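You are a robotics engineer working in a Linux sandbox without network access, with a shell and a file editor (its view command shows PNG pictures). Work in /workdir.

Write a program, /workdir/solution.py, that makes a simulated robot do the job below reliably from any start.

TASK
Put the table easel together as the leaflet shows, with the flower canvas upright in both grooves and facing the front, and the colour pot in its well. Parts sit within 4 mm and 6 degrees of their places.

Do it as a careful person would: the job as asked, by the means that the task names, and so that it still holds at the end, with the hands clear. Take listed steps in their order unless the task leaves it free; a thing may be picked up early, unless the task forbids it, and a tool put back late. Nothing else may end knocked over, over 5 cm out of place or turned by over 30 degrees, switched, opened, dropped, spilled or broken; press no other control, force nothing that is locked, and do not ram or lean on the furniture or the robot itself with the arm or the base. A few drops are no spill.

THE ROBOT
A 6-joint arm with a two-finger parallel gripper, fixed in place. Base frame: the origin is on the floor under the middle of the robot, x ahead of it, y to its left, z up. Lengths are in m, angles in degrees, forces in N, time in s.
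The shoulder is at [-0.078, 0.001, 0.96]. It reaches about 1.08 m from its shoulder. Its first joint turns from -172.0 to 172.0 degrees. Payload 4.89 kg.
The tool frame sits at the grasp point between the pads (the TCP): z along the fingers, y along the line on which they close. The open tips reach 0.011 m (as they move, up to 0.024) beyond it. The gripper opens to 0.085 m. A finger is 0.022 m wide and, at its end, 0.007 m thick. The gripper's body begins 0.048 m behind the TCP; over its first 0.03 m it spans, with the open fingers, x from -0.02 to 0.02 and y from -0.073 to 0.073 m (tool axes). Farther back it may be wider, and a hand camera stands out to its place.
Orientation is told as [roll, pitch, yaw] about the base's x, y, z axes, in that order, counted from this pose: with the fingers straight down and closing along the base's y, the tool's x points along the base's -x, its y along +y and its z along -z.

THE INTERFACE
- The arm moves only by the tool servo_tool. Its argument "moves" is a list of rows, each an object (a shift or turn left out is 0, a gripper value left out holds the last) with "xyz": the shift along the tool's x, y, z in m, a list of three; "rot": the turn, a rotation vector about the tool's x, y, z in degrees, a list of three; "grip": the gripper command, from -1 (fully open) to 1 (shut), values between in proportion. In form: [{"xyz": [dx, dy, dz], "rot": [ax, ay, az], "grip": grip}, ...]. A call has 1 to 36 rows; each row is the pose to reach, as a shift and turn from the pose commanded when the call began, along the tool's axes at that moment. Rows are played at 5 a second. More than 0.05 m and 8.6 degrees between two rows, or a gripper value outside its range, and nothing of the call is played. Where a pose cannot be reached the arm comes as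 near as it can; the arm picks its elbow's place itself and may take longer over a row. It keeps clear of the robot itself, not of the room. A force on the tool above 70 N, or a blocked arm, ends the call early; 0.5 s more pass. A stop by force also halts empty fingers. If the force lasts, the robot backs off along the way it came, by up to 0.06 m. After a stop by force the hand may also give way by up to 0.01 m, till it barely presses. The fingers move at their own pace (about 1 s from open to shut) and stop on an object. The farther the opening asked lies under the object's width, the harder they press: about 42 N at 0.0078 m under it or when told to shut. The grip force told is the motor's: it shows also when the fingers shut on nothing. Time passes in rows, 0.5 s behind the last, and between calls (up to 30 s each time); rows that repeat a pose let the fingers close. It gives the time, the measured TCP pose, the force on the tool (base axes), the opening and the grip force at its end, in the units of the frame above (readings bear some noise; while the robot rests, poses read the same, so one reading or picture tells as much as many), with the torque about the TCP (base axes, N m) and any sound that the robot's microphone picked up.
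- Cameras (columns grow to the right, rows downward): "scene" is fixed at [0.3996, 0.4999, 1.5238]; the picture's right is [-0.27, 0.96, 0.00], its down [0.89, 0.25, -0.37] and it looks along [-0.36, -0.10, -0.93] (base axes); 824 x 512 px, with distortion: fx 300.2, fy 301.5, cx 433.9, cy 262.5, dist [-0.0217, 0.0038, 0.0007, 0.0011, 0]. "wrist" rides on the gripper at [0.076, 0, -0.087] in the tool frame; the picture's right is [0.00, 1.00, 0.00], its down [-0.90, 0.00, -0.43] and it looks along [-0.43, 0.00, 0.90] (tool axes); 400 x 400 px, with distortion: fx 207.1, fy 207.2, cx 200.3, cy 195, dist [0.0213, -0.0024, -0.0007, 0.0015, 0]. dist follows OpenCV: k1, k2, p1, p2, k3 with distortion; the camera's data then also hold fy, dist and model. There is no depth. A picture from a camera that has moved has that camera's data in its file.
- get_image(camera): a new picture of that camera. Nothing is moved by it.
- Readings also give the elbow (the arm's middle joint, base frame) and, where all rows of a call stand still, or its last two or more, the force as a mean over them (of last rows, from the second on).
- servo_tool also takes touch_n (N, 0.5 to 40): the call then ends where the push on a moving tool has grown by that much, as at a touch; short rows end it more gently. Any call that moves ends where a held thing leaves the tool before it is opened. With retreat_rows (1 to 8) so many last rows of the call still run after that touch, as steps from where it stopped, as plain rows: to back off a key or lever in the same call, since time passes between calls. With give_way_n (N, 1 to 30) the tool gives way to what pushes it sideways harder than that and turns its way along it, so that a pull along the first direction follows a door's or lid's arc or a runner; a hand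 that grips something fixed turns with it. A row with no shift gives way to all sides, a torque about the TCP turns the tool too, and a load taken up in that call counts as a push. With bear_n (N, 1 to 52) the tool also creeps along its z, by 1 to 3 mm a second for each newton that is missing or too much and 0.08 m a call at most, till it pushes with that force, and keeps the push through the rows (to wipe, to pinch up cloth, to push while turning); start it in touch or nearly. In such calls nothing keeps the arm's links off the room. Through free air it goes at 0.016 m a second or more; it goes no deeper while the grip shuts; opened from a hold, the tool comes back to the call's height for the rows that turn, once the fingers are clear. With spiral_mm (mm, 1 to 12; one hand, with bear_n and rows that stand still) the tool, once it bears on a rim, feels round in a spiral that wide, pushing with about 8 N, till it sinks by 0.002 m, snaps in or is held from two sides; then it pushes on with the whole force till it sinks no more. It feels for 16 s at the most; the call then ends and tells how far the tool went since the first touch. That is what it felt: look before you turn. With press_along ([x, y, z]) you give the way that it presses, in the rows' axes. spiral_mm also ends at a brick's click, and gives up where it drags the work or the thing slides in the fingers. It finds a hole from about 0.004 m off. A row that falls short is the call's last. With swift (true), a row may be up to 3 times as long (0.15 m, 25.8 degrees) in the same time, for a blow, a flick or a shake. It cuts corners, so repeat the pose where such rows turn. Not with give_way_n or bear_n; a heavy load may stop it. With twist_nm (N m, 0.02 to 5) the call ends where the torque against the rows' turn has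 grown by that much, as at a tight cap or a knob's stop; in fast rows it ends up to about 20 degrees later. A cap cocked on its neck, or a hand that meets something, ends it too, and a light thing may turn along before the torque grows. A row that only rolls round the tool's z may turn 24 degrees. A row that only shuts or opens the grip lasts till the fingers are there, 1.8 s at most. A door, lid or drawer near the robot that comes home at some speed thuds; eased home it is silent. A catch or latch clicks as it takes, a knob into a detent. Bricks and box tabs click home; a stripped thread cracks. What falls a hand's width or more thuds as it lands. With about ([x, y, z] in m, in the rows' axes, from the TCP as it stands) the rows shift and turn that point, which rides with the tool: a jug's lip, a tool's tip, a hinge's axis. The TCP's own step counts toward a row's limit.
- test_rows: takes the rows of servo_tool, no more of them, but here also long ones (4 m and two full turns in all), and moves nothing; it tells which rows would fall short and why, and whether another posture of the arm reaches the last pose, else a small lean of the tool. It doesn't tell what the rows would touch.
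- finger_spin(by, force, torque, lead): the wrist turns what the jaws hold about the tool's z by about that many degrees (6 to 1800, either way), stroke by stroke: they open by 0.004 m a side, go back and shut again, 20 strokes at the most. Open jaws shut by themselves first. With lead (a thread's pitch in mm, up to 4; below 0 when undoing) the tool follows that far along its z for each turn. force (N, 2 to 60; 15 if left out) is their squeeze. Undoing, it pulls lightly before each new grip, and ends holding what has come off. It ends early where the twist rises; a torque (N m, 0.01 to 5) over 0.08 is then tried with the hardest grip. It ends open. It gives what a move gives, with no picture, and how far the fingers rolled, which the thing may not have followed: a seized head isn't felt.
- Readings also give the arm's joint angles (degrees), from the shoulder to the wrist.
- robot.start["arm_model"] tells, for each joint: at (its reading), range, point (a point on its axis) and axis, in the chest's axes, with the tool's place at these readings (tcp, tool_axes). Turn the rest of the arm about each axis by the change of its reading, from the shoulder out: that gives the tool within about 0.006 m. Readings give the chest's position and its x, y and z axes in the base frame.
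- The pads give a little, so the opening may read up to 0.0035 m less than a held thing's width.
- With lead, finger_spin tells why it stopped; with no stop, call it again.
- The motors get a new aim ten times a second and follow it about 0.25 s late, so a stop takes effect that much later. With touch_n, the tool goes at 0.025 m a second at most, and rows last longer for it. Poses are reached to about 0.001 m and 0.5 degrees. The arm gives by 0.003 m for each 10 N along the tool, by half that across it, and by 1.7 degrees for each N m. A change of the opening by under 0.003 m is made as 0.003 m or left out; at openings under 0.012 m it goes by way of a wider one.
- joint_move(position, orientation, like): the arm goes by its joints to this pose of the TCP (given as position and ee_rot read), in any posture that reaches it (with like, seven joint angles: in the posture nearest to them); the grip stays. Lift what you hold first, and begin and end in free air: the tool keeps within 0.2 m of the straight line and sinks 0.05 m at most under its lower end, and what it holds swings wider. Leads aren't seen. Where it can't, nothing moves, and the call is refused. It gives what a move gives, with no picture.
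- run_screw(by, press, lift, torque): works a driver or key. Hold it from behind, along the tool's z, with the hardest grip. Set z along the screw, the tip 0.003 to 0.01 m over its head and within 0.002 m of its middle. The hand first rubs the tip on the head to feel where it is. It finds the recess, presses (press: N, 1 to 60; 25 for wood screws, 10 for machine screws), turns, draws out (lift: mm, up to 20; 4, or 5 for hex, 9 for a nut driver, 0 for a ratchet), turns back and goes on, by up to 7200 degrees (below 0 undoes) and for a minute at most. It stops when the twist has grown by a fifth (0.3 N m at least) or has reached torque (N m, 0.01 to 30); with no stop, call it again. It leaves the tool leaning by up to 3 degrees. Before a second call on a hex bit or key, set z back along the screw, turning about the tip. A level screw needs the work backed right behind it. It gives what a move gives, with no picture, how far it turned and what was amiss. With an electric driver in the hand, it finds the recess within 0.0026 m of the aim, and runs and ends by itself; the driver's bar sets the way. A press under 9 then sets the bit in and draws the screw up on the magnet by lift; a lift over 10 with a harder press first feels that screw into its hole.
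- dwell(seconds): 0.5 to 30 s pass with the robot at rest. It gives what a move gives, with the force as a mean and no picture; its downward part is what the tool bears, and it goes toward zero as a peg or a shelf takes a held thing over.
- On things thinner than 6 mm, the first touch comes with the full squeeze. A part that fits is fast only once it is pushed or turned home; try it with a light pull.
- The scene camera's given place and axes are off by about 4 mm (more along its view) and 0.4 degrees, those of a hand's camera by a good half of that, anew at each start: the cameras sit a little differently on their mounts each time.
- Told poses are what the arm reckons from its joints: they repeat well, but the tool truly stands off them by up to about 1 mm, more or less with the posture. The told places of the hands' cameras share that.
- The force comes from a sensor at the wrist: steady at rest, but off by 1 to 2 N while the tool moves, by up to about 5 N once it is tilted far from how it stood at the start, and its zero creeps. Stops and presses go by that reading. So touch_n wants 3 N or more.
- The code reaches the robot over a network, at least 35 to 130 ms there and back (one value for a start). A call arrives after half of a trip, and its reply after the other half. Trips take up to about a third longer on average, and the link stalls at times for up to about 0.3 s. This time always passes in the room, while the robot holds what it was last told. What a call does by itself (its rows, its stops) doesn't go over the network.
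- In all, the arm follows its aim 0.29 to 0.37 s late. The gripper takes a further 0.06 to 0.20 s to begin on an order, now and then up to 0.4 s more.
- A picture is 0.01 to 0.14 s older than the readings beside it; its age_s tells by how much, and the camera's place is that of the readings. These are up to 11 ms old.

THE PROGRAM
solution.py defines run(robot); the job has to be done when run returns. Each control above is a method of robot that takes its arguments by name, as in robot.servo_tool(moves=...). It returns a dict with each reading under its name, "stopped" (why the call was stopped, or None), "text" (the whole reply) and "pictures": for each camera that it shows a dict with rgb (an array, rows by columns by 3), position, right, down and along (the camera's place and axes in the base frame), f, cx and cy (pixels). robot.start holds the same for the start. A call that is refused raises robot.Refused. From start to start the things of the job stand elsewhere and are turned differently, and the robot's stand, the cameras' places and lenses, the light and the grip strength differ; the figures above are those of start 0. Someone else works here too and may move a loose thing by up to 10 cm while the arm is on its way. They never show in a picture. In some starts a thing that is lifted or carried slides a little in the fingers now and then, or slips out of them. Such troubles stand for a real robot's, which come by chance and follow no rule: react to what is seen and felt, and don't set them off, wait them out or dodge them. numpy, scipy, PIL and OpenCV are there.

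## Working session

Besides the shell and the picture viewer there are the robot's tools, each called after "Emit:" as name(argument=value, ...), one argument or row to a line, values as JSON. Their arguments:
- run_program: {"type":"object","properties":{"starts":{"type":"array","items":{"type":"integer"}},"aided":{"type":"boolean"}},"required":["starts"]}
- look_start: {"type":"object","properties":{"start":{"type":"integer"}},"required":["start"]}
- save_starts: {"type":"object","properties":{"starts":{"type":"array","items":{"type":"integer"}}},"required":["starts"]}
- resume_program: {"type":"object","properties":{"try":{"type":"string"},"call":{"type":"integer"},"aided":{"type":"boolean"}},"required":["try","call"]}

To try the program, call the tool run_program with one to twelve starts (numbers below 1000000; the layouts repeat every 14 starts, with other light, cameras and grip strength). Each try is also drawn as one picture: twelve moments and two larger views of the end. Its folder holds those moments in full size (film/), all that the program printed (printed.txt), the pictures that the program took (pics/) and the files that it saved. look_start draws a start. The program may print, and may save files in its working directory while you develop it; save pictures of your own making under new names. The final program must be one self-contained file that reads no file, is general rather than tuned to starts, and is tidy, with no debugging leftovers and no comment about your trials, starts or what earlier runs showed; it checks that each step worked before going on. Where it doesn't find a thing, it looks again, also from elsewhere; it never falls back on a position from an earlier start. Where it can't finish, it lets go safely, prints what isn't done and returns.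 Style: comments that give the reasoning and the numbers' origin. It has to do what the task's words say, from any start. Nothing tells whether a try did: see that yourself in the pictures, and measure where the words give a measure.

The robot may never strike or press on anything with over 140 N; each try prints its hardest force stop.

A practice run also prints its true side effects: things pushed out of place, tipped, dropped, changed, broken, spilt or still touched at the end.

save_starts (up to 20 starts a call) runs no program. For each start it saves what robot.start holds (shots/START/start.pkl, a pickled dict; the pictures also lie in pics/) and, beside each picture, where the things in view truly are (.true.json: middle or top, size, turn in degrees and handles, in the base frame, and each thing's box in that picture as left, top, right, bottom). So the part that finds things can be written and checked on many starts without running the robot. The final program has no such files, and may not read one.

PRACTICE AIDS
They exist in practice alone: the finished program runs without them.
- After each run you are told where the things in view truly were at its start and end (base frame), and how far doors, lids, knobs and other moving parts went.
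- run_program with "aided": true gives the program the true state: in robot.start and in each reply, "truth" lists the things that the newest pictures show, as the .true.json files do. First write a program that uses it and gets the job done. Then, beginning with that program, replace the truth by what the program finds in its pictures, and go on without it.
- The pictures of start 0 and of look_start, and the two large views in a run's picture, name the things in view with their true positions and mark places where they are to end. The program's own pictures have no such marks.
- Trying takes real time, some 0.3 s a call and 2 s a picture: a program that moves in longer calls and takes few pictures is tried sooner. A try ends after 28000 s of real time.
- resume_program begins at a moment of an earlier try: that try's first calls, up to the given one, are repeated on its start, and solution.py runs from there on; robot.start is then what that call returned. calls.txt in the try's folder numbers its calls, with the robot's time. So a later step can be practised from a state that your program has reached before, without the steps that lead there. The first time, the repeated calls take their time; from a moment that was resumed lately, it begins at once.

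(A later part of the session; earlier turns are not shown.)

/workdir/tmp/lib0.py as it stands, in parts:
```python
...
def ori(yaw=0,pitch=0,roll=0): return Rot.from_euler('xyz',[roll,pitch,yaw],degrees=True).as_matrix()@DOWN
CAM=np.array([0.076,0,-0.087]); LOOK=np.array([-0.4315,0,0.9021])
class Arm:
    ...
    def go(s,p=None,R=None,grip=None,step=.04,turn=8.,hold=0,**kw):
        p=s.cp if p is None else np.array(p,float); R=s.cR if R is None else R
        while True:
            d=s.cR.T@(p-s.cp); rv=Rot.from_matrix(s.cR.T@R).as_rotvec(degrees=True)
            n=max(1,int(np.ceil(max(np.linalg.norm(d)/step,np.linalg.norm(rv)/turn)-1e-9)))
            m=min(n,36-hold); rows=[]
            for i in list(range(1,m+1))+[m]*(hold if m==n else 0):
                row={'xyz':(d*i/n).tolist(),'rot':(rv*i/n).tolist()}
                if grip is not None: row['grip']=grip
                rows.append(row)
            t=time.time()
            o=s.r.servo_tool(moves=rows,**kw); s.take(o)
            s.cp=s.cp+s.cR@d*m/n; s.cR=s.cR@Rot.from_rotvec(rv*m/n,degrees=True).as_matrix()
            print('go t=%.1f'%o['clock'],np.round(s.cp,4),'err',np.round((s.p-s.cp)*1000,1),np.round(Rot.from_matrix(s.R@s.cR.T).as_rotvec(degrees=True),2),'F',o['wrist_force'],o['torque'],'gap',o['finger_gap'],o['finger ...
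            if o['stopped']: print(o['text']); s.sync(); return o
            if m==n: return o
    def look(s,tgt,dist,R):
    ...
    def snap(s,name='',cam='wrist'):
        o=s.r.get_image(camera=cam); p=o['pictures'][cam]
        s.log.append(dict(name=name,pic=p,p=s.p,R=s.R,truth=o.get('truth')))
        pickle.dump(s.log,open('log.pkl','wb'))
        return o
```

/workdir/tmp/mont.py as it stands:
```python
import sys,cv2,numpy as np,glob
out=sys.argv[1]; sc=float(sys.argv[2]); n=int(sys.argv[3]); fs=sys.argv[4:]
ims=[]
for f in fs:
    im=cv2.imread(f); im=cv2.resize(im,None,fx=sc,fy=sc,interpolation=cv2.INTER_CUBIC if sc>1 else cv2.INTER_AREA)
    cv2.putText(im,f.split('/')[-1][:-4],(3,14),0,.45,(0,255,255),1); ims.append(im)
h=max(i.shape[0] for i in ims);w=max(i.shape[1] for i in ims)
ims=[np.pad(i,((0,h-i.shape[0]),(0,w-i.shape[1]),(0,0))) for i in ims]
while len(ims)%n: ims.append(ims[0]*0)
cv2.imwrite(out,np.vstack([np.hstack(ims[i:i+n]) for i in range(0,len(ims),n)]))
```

View /workdir/tmp/a.png

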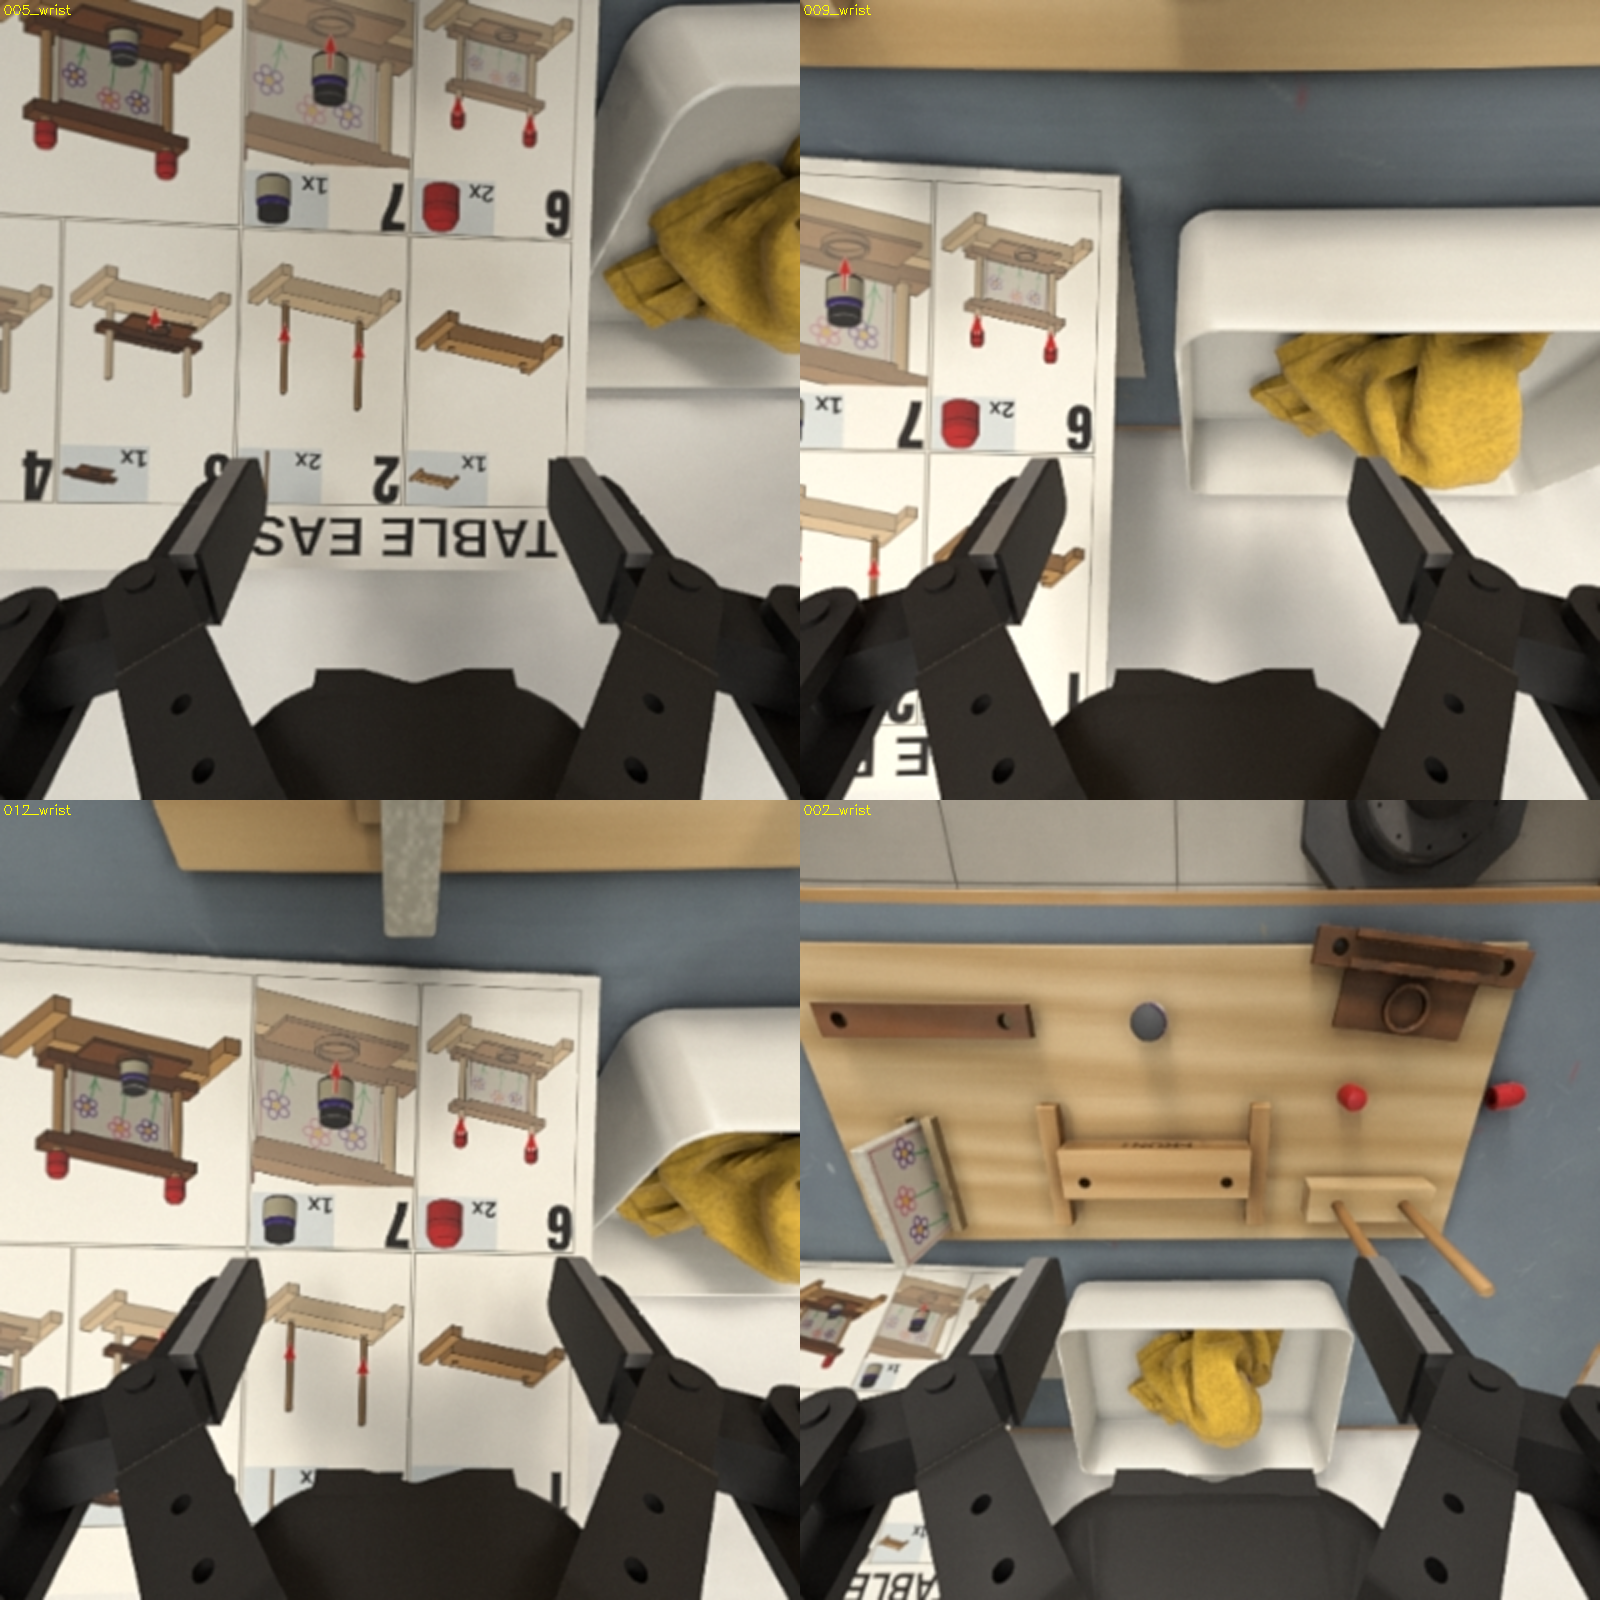

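View /workdir/tmp/b.png

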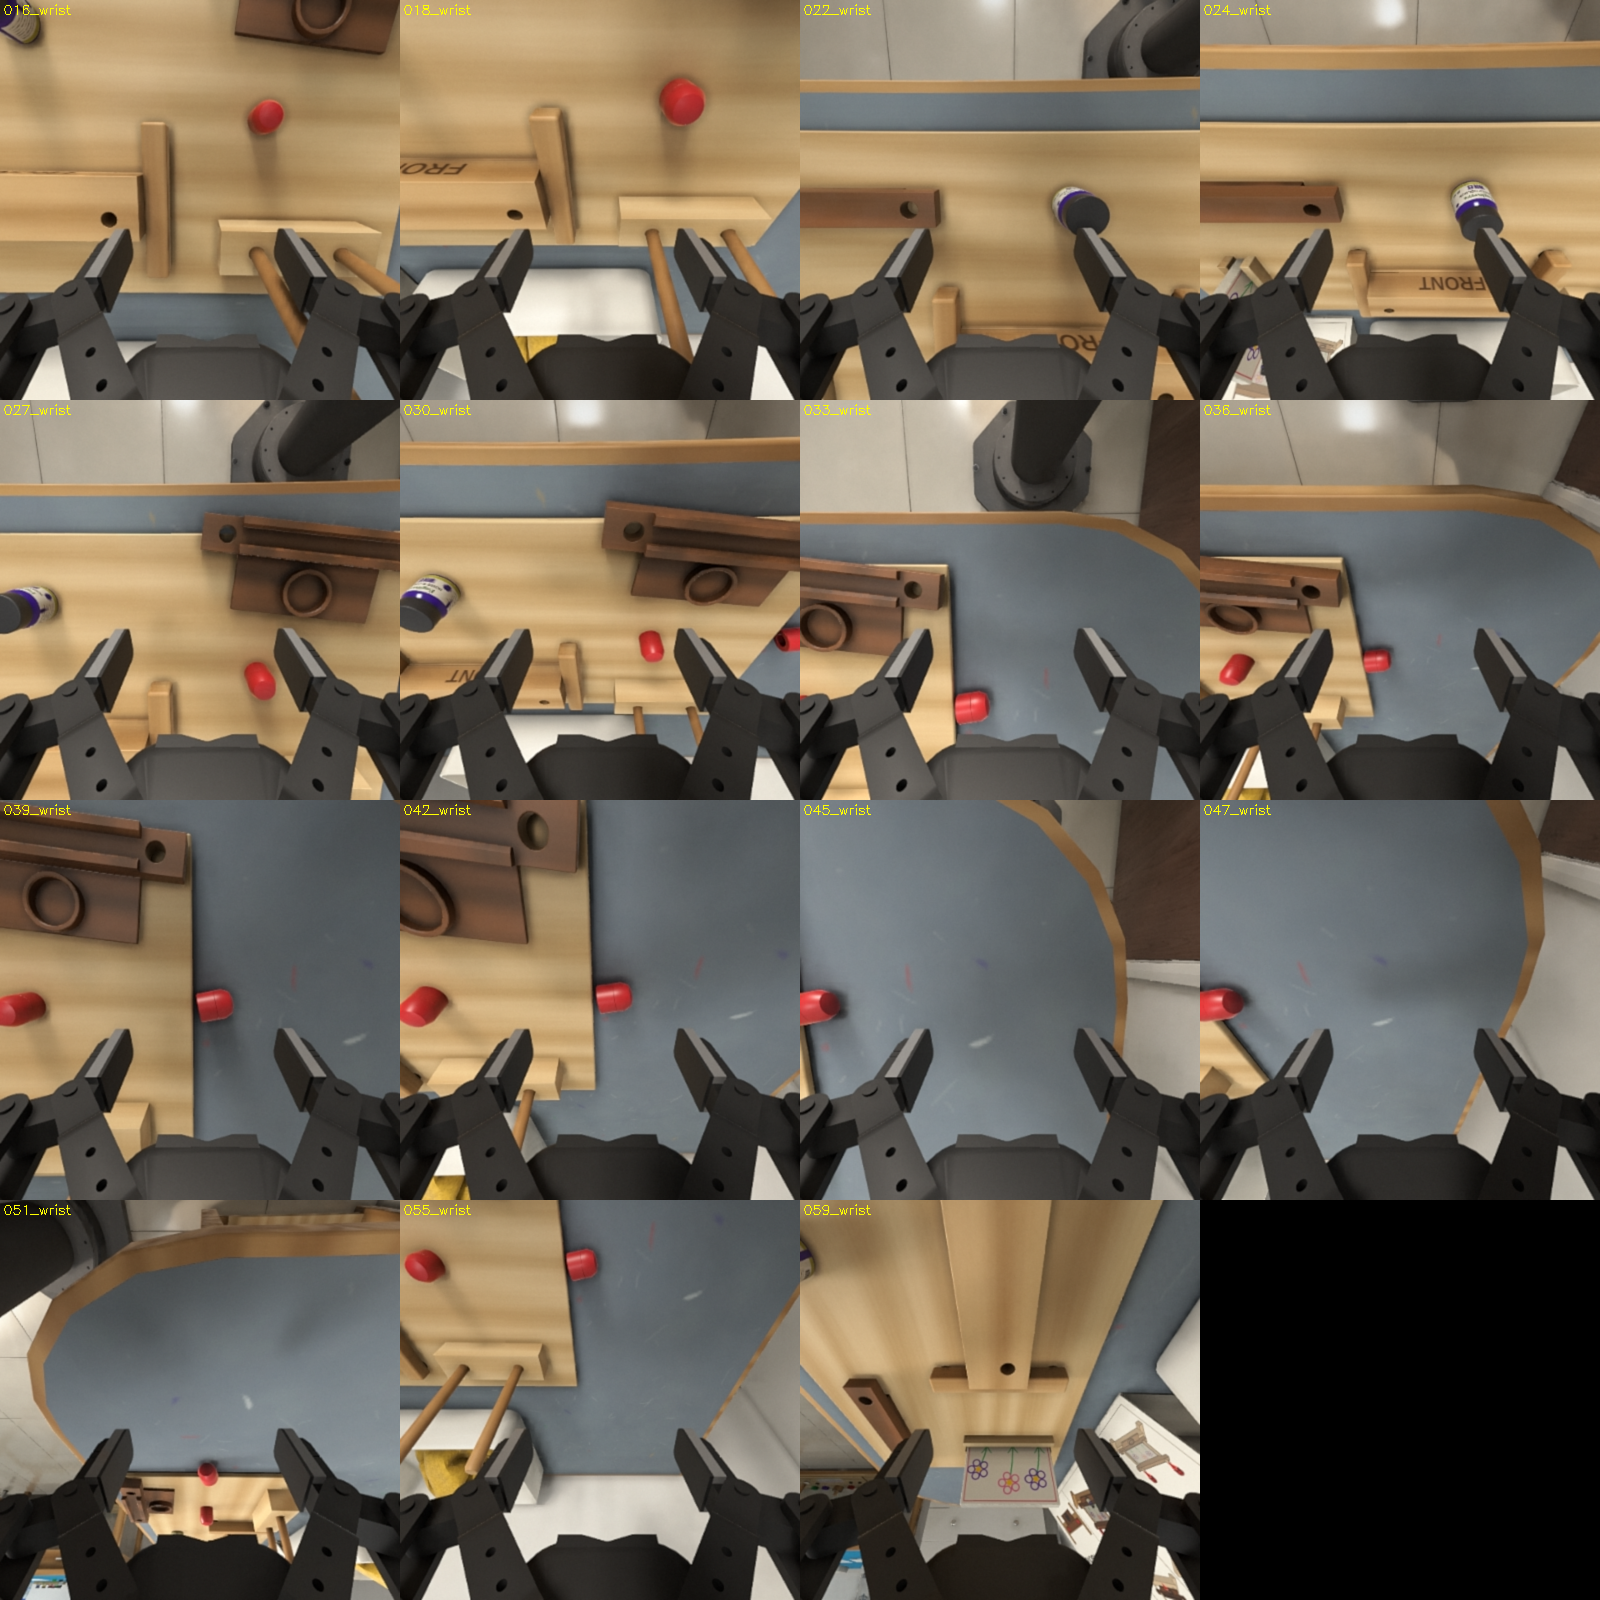

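View /workdir/tmp/wr.png

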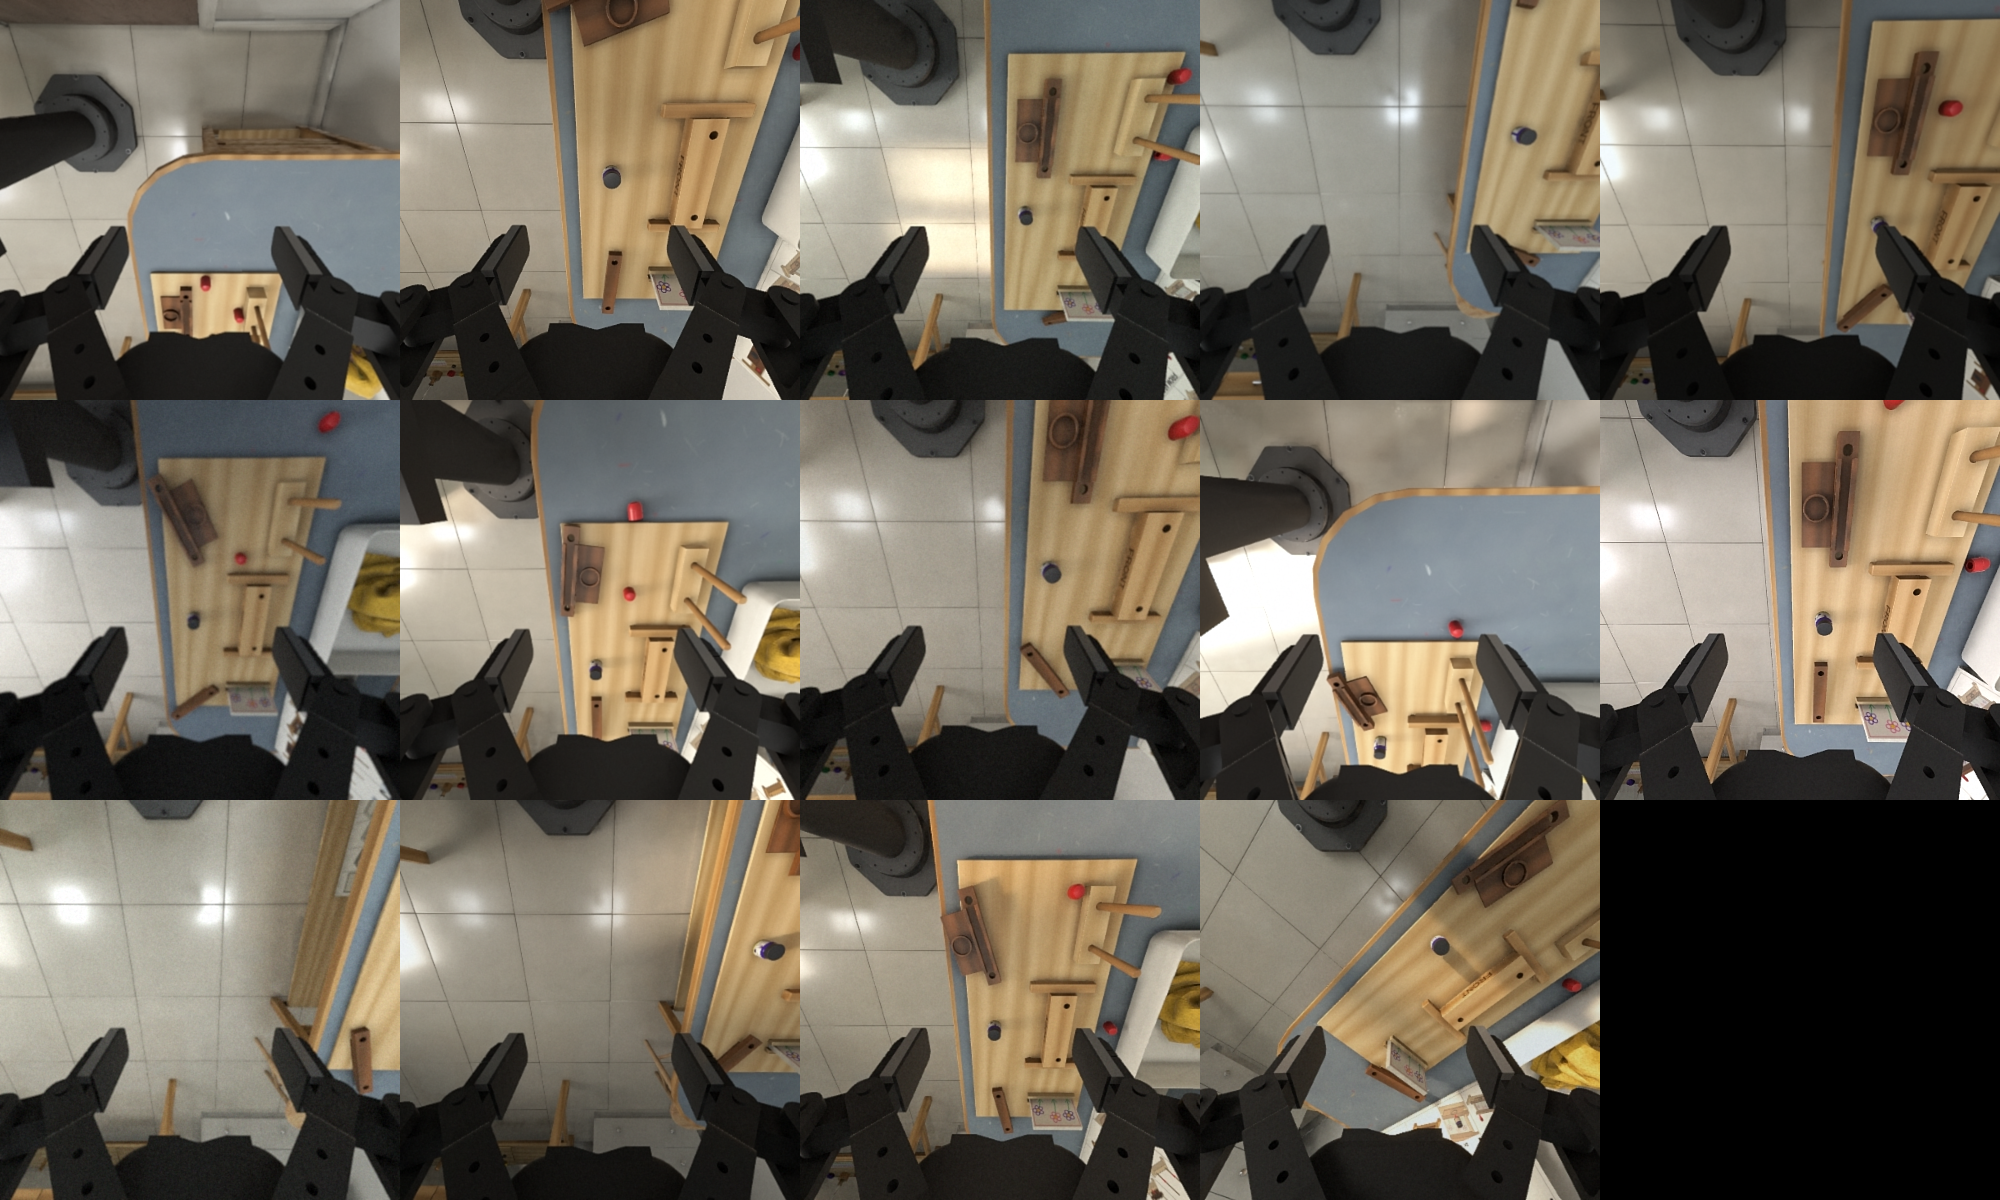

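```bash
cd /workdir; cat > tmp/k.py <<'E'
import pickle,numpy as np,sys
sys.path.insert(0,'tmp')
from lib0 import *
np.set_printoptions(precision=4,suppress=True,linewidth=200)
for s in range(14):
    d=pickle.load(open(f'shots/{s}/start.pkl','rb')); p=d['pictures']['wrist']; e=d['ee_rot']; R=ori(e[2],e[1],e[0])
    print(s,R.T@(p['position']-d['position']),R.T@p['along'],R.T@p['right'],p['f'],p['fy'],p['cx'],p['cy'],p['dist'],p['age_s'])
    m=d['arm_model'];P=np.array(m['point']);A=np.array(m['axis'])
    if s in(0,5): print(m['at'],P,A,m['tcp'],m['range'],sep='\n')
E
python3 tmp/k.py
```

```text
0 [ 0.0752 -0.0008 -0.0857] [-0.4315  0.0026  0.9021] [ 0.0009  1.     -0.0024] 207.1 207.2 200.3 195.0 [ 0.0213 -0.0024 -0.0007  0.0015  0.    ] 0.031
[89.68, 10.7, 0.0, 98.7, 109.44, 90.03, 89.68]
[[ 0.06    0.      0.    ]
 [-0.078   0.0008  0.    ]
 [-0.078   0.0008  0.    ]
 [ 0.0534  0.079   0.4176]
 [ 0.0555  0.4487  0.2874]
 [-0.0715  0.4494  0.2874]
 [-0.0709  0.5495  0.1875]]
[[ 0.      0.      1.    ]
 [-1.      0.0055  0.    ]
 [ 0.      0.      0.    ]
 [-1.      0.0055  0.    ]
 [ 1.     -0.0055  0.    ]
 [-0.0055 -1.     -0.0008]
 [ 0.0005  0.0008 -1.    ]]
[-0.0709, 0.5496, 0.0455]
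[[-170.0, 170.0], [-95.0, 112.0], [0.0, 0.0], [2.0, 164.0], [-66.0, 273.0], [-170.0, 170.0], [-175.0, 175.0]]
1 [ 0.0759 -0.0009 -0.086 ] [-0.4303  0.001   0.9028] [-0.0006  1.     -0.0014] 207.1 207.2 200.3 195.0 [ 0.0213 -0.0024 -0.0007  0.0015  0.    ] 0.027
2 [ 0.0766  0.0009 -0.0862] [-0.4314  0.0001  0.9021] [0.0018 1.     0.0007] 207.1 207.2 200.3 195.0 [ 0.0213 -0.0024 -0.0007  0.0015  0.    ] 0.021
3 [ 0.0751 -0.0002 -0.0859] [-0.431   0.0002  0.9024] [-0.0002  1.     -0.0003] 207.1 207.2 200.3 195.0 [ 0.0213 -0.0024 -0.0007  0.0015  0.    ] 0.098
4 [ 0.0751  0.0004 -0.0859] [-0.4297  0.0002  0.903 ] [-0.0001  1.     -0.0002] 207.1 207.2 200.3 195.0 [ 0.0213 -0.0024 -0.0007  0.0015  0.    ] 0.032
5 [ 0.0764 -0.0002 -0.0858] [-0.4312 -0.0002  0.9023] [0.0006 1.     0.0005] 207.1 207.2 200.3 195.0 [ 0.0213 -0.0024 -0.0007  0.0015  0.    ] 0.093
[48.22, -7.56, 0.0, 102.42, 94.89, 90.01, 48.22]
[[ 0.06    0.      0.    ]
 [-0.0429  0.0919  0.    ]
 [-0.0429  0.0919  0.    ]
 [ 0.0175 -0.037   0.4213]
 [ 0.2778  0.2542  0.3881]
 [ 0.1831  0.3388  0.3881]
 [ 0.2498  0.4134  0.2881]]
[[ 0.      0.      1.    ]
 [-0.7457  0.6663  0.    ]
 [ 0.      0.      0.    ]
 [-0.7457  0.6663  0.    ]
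 [ 0.7457 -0.6663  0.    ]
 [-0.6663 -0.7457 -0.0005]
 [ 0.0005  0.0003 -1.    ]]
[0.2498, 0.4135, 0.1461]
[[-170.0, 170.0], [-95.0, 112.0], [0.0, 0.0], [2.0, 164.0], [-66.0, 273.0], [-170.0, 170.0], [-175.0, 175.0]]
6 [ 0.0752  0.0006 -0.0854] [-0.4329  0.0005  0.9015] [-0.0004  1.     -0.0007] 207.1 207.2 200.3 195.0 [ 0.0213 -0.0024 -0.0007  0.0015  0.    ] 0.028
7 [ 0.0751 -0.0009 -0.0859] [-0.4302 -0.0001  0.9027] [0.0008 1.     0.0005] 207.1 207.2 200.3 195.0 [ 0.0213 -0.0024 -0.0007  0.0015  0.    ] 0.043
8 [ 0.0747 -0.0001 -0.0859] [-0.4293 -0.0004  0.9032] [0.0002 1.     0.0005] 207.1 207.2 200.3 195.0 [ 0.0213 -0.0024 -0.0007  0.0015  0.    ] 0.052
9 [ 0.0755 -0.0011 -0.0857] [-0.4298  0.0001  0.903 ] [0.0018 1.     0.0007] 207.1 207.2 200.3 195.0 [ 0.0213 -0.0024 -0.0007  0.0015  0.    ] 0.048
10 [ 0.0762 -0.0007 -0.0858] [-0.4319 -0.0004  0.9019] [-0.0007  1.      0.0002] 207.1 207.2 200.3 195.0 [ 0.0213 -0.0024 -0.0007  0.0015  0.    ] 0.094
11 [ 0.0758  0.0007 -0.0858] [-0.429   0.0006  0.9033] [-0.0002  1.     -0.0008] 207.1 207.2 200.3 195.0 [ 0.0213 -0.0024 -0.0007  0.0015  0.    ] 0.038
12 [ 0.075   0.0008 -0.0855] [-0.4299 -0.0003  0.9028] [0.0001 1.     0.0004] 207.1 207.2 200.3 195.0 [ 0.0213 -0.0024 -0.0007  0.0015  0.    ] 0.113
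13 [ 0.0759  0.001  -0.0858] [-0.4309 -0.0004  0.9024] [0.0014 1.     0.0011] 207.1 207.2 200.3 195.0 [ 0.0213 -0.0024 -0.0007  0.0015  0.    ] 0.022
```

```bash
cd /workdir; sed -i 's/            if m==n: return o/            if np.linalg.norm(s.p-s.cp)>.004: print("SHORT",o["text"]); s.sync(); return o\n            if m==n: return o/' tmp/lib0.py
cat tmp/lib0.py > solution.py; cat >> solution.py <<'E'
def run(robot):
    a=Arm(robot)
    a.go([0.55,0.5,1.08],ori(90),hold=2); a.snap('over')
    def views(name,t,lst):
        for yaw,pit,d in lst:
            R=ori(yaw,pit); p=np.array(t)-R@(CAM+LOOK*d)
            a.go([a.cp[0],a.cp[1],max(a.cp[2],0.97)])
            a.go([p[0],p[1],max(p[2],0.97)],R)
            a.go(p,R,hold=2); a.snap(name)
    views('foot',[.595,.589,.785],[(90,15,.19),(90,-20,.17),(0,0,.17),(180,0,.17),(-90,10,.19)])
    views('ledge',[.395,.443,.76],[(-90,15,.15),(-90,-20,.15),(0,0,.15),(0,-30,.16),(90,20,.14),(90,-25,.15),(180,-25,.15)])
    views('pot',[.595,.447,.77],[(90,-30,.15),(90,15,.15)])
    views('bar',[.795,.447,.76],[(90,-25,.15),(90,5,.15),(0,-30,.16)])
    views('canvas',[.835,.602,.80],[(40,-30,.2),(90,-30,.2),(0,-30,.2)])
    views('knob',[.487,.708,.752],[(90,10,.25),(0,10,.3)])
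    views('knob',[.267,.521,.763],[(90,-30,.135),(90,15,.14)])
    views('posts',[.37,.627,.8],[(90,-30,.22),(90,0,.27),(0,-20,.27)])
    a.go([0.4,0.3,1.1],ori(90))
    for yaw,pit in ((0,0),(90,0),(180,0),(-90,0)):
        a.go([0.36,-0.2,1.1],ori(yaw,pit),hold=2); a.snap('hand','scene')
E
```

```text
(no output)
```

Emit:
run_program(
  starts=[9],
  aided=true,
)

```text
start 9: the program ran to its end; ended at 170 s after 119 calls; force stops 0; side effects: none; picture: runs/004_start9/film.png
truly, at the start (base frame, m): easel post middle [0.405, 0.627, 0.834], turned 0.0 degrees; post knob middle [0.267, 0.521, 0.763], turned -18.0 degrees; easel post middle [0.335, 0.627, 0.834], turned 0.0 degrees; post knob middle [0.487, 0.708, 0.752], turned 7.0 degrees; easel ledge middle [0.395, 0.443, 0.759], turned 0.0 degrees; flower canvas middle [0.835, 0.602, 0.794], turned -90.0 degrees; clamp bar middle [0.795, 0.447, 0.759], turned 0.0 degrees; sealed colour pot middle [0.595, 0.447, 0.769], turned 0.0 degrees; easel work board middle [0.595, 0.537, 0.759], turned 0.0 degrees; easel foot middle [0.595, 0.589, 0.767], turned 0.0 degrees
truly, at the end (base frame, m): easel post middle [0.405, 0.627, 0.834], turned 0.0 degrees; post knob middle [0.267, 0.521, 0.763], turned -18.0 degrees; easel post middle [0.335, 0.627, 0.834], turned 0.0 degrees; post knob middle [0.487, 0.708, 0.752], turned 7.0 degrees; easel ledge middle [0.395, 0.443, 0.759], turned 0.0 degrees; flower canvas middle [0.835, 0.602, 0.794], turned -90.0 degrees; clamp bar middle [0.795, 0.447, 0.759], turned 0.0 degrees; sealed colour pot middle [0.595, 0.447, 0.769], turned 0.0 degrees
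truly, parts that move: white kit box right front ear turns from 90 (shut) to 0 (open) degrees: -0 at the start, -0 to -0 on the way, -0 at the end
.2  0.4 -0.8] [-0.1  -0.35 -0.3 ] F [-1.6, 1.3, 0.0] [-0.18, -0.16, -0.1] gap 0.0851 0.0 None [] 1.0s
go t=136.2 [0.267 0.519 0.97 ] err [-0.2  0.2 -0.6] [-0.1  -0.35 -0.3 ] F [-1.4, 1.8, -0.5] [-0.2, -0.14, -0.11] gap 0.0851 0.1 None [] 0.9s
go t=138.2 [0.267  0.5462 0.97  ] err [-0.1 -0.2 -0.2] [ 0.2  -0.19 -0.25] F [0.6, -0.9, 1.0] [0.17, 0.07, -0.02] gap 0.0851 0.0 None [] 1.0s
go t=140.4 [0.267  0.5462 0.7969] err [ 0.6  0.7 -0.7] [ 0.2  -0.1  -0.27] F [0.5, -0.8, 0.9] [0.18, 0.07, -0.01] gap 0.0851 0.1 None [] 1.0s
go t=142.3 [0.267  0.5462 0.97  ] err [ 0.2  0.5 -0.1] [ 0.4  -0.19 -0.25] F [0.5, -0.9, 0.5] [0.16, 0.07, -0.04] gap 0.0851 0.1 None [] 0.9s
go t=144.3 [0.37   0.5549 0.97  ] err [-0.6  0.2 -0.3] [-0.2  0.  -0.3] F [-1.8, 1.4, 0.0] [-0.16, -0.19, -0.13] gap 0.0851 0.0 None [] 1.2s
go t=146.1 [0.37   0.5549 0.8871] err [ 0.1  0.1 -0.9] [-0.2  0.  -0.3] F [-1.7, 1.5, -0.2] [-0.18, -0.17, -0.1] gap 0.0851 0.1 None [] 0.9s
go t=147.6 [0.37   0.5549 0.97  ] err [-0.6  0.  -0.4] [-0.3  0.  -0.4] F [-1.7, 1.4, -0.4] [-0.16, -0.18, -0.13] gap 0.0851 0.1 None [] 0.6s
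go t=149.2 [0.37   0.5865 0.97  ] err [ 0.1 -0.3 -0.2] [ 0.2  0.1 -0.4] F [-0.2, -0.1, -0.1] [0.02, -0.01, -0.02] gap 0.0851 0.0 None [] 0.8s
go t=150.5 [0.37   0.5865 0.9566] err [ 0.1 -0.4 -0.6] [ 0.3  0.1 -0.4] F [0.0, -0.1, 0.5] [0.02, 0.04, 0.01] gap 0.0851 0.1 None [] 0.7s
go t=151.7 [0.37   0.5865 0.97  ] err [ 0.2 -0.2 -0.6] [ 0.3  0.1 -0.4] F [-0.5, -0.1, -0.2] [0.02, -0.03, -0.02] gap 0.0851 0.1 None [] 0.5s
go t=154.8 [0.2784 0.627  0.97  ] err [ 0.1  0.2 -1. ] [ 0.09 -0.1  -0.37] F [-0.6, 1.5, 0.0] [-0.18, -0.06, -0.06] gap 0.0851 0.1 None [] 1.4s
go t=156.2 [0.2784 0.627  0.9333] err [-0.2  0.2 -0.5] [ 0.19 -0.   -0.23] F [-0.7, 1.8, 0.6] [-0.25, -0.05, -0.08] gap 0.0851 0.1 None [] 0.6s
go t=159.5 [0.4 0.3 1.1] err [-1.  -0.4 -1. ] [ 0.3  0.2 -0.3] F [-0.2, 0.2, 0.6] [-0.03, -0.02, 0.01] gap 0.0851 0.0 None [] 1.4s
go t=163.3 [ 0.36 -0.2   1.1 ] err [-2.1 -0.  -1.2] [ 0.  -0.2  0.1] F [-0.1, 0.8, 0.1] [-0.11, 0.02, -0.01] gap 0.0851 0.2 None [] 1.9s
go t=167.0 [ 0.36 -0.2   1.1 ] err [-2.   0.3 -1. ] [-0.  -0.2 -0.3] F [-0.5, 0.3, 0.1] [-0.03, -0.06, -0.02] gap 0.0851 0.2 None [] 1.6s
go t=169.0 [ 0.36 -0.2   1.1 ] err [-2.   0.3 -1. ] [  0.18  -0.11 -60.5 ] F [-0.2, 0.0, -0.1] [0.01, -0.01, -0.01] gap 0.0851 0.0 None [] 0.9s
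go t=170.1 [ 0.36 -0.2   1.1 ] err [-1.   1.3 -1.1] [  -0.46    0.16 -150.1 ] F [-0.3, 0.2, 0.3] [-0.02, -0.02, -0.02] gap 0.0851 0.1 None [] 0.5s
```

```bash
cd /workdir; P=runs/004_start9/pics; grep -c SHORT runs/004_start9/printed.txt; python3 tmp/mont.py tmp/a.png 1 5 $(ls $P/*_wrist.png | tail -n +2); python3 tmp/mont.py tmp/b.png 1 2 $(ls $P/*_scene.png | tail -n +2)
```

```text
10
```

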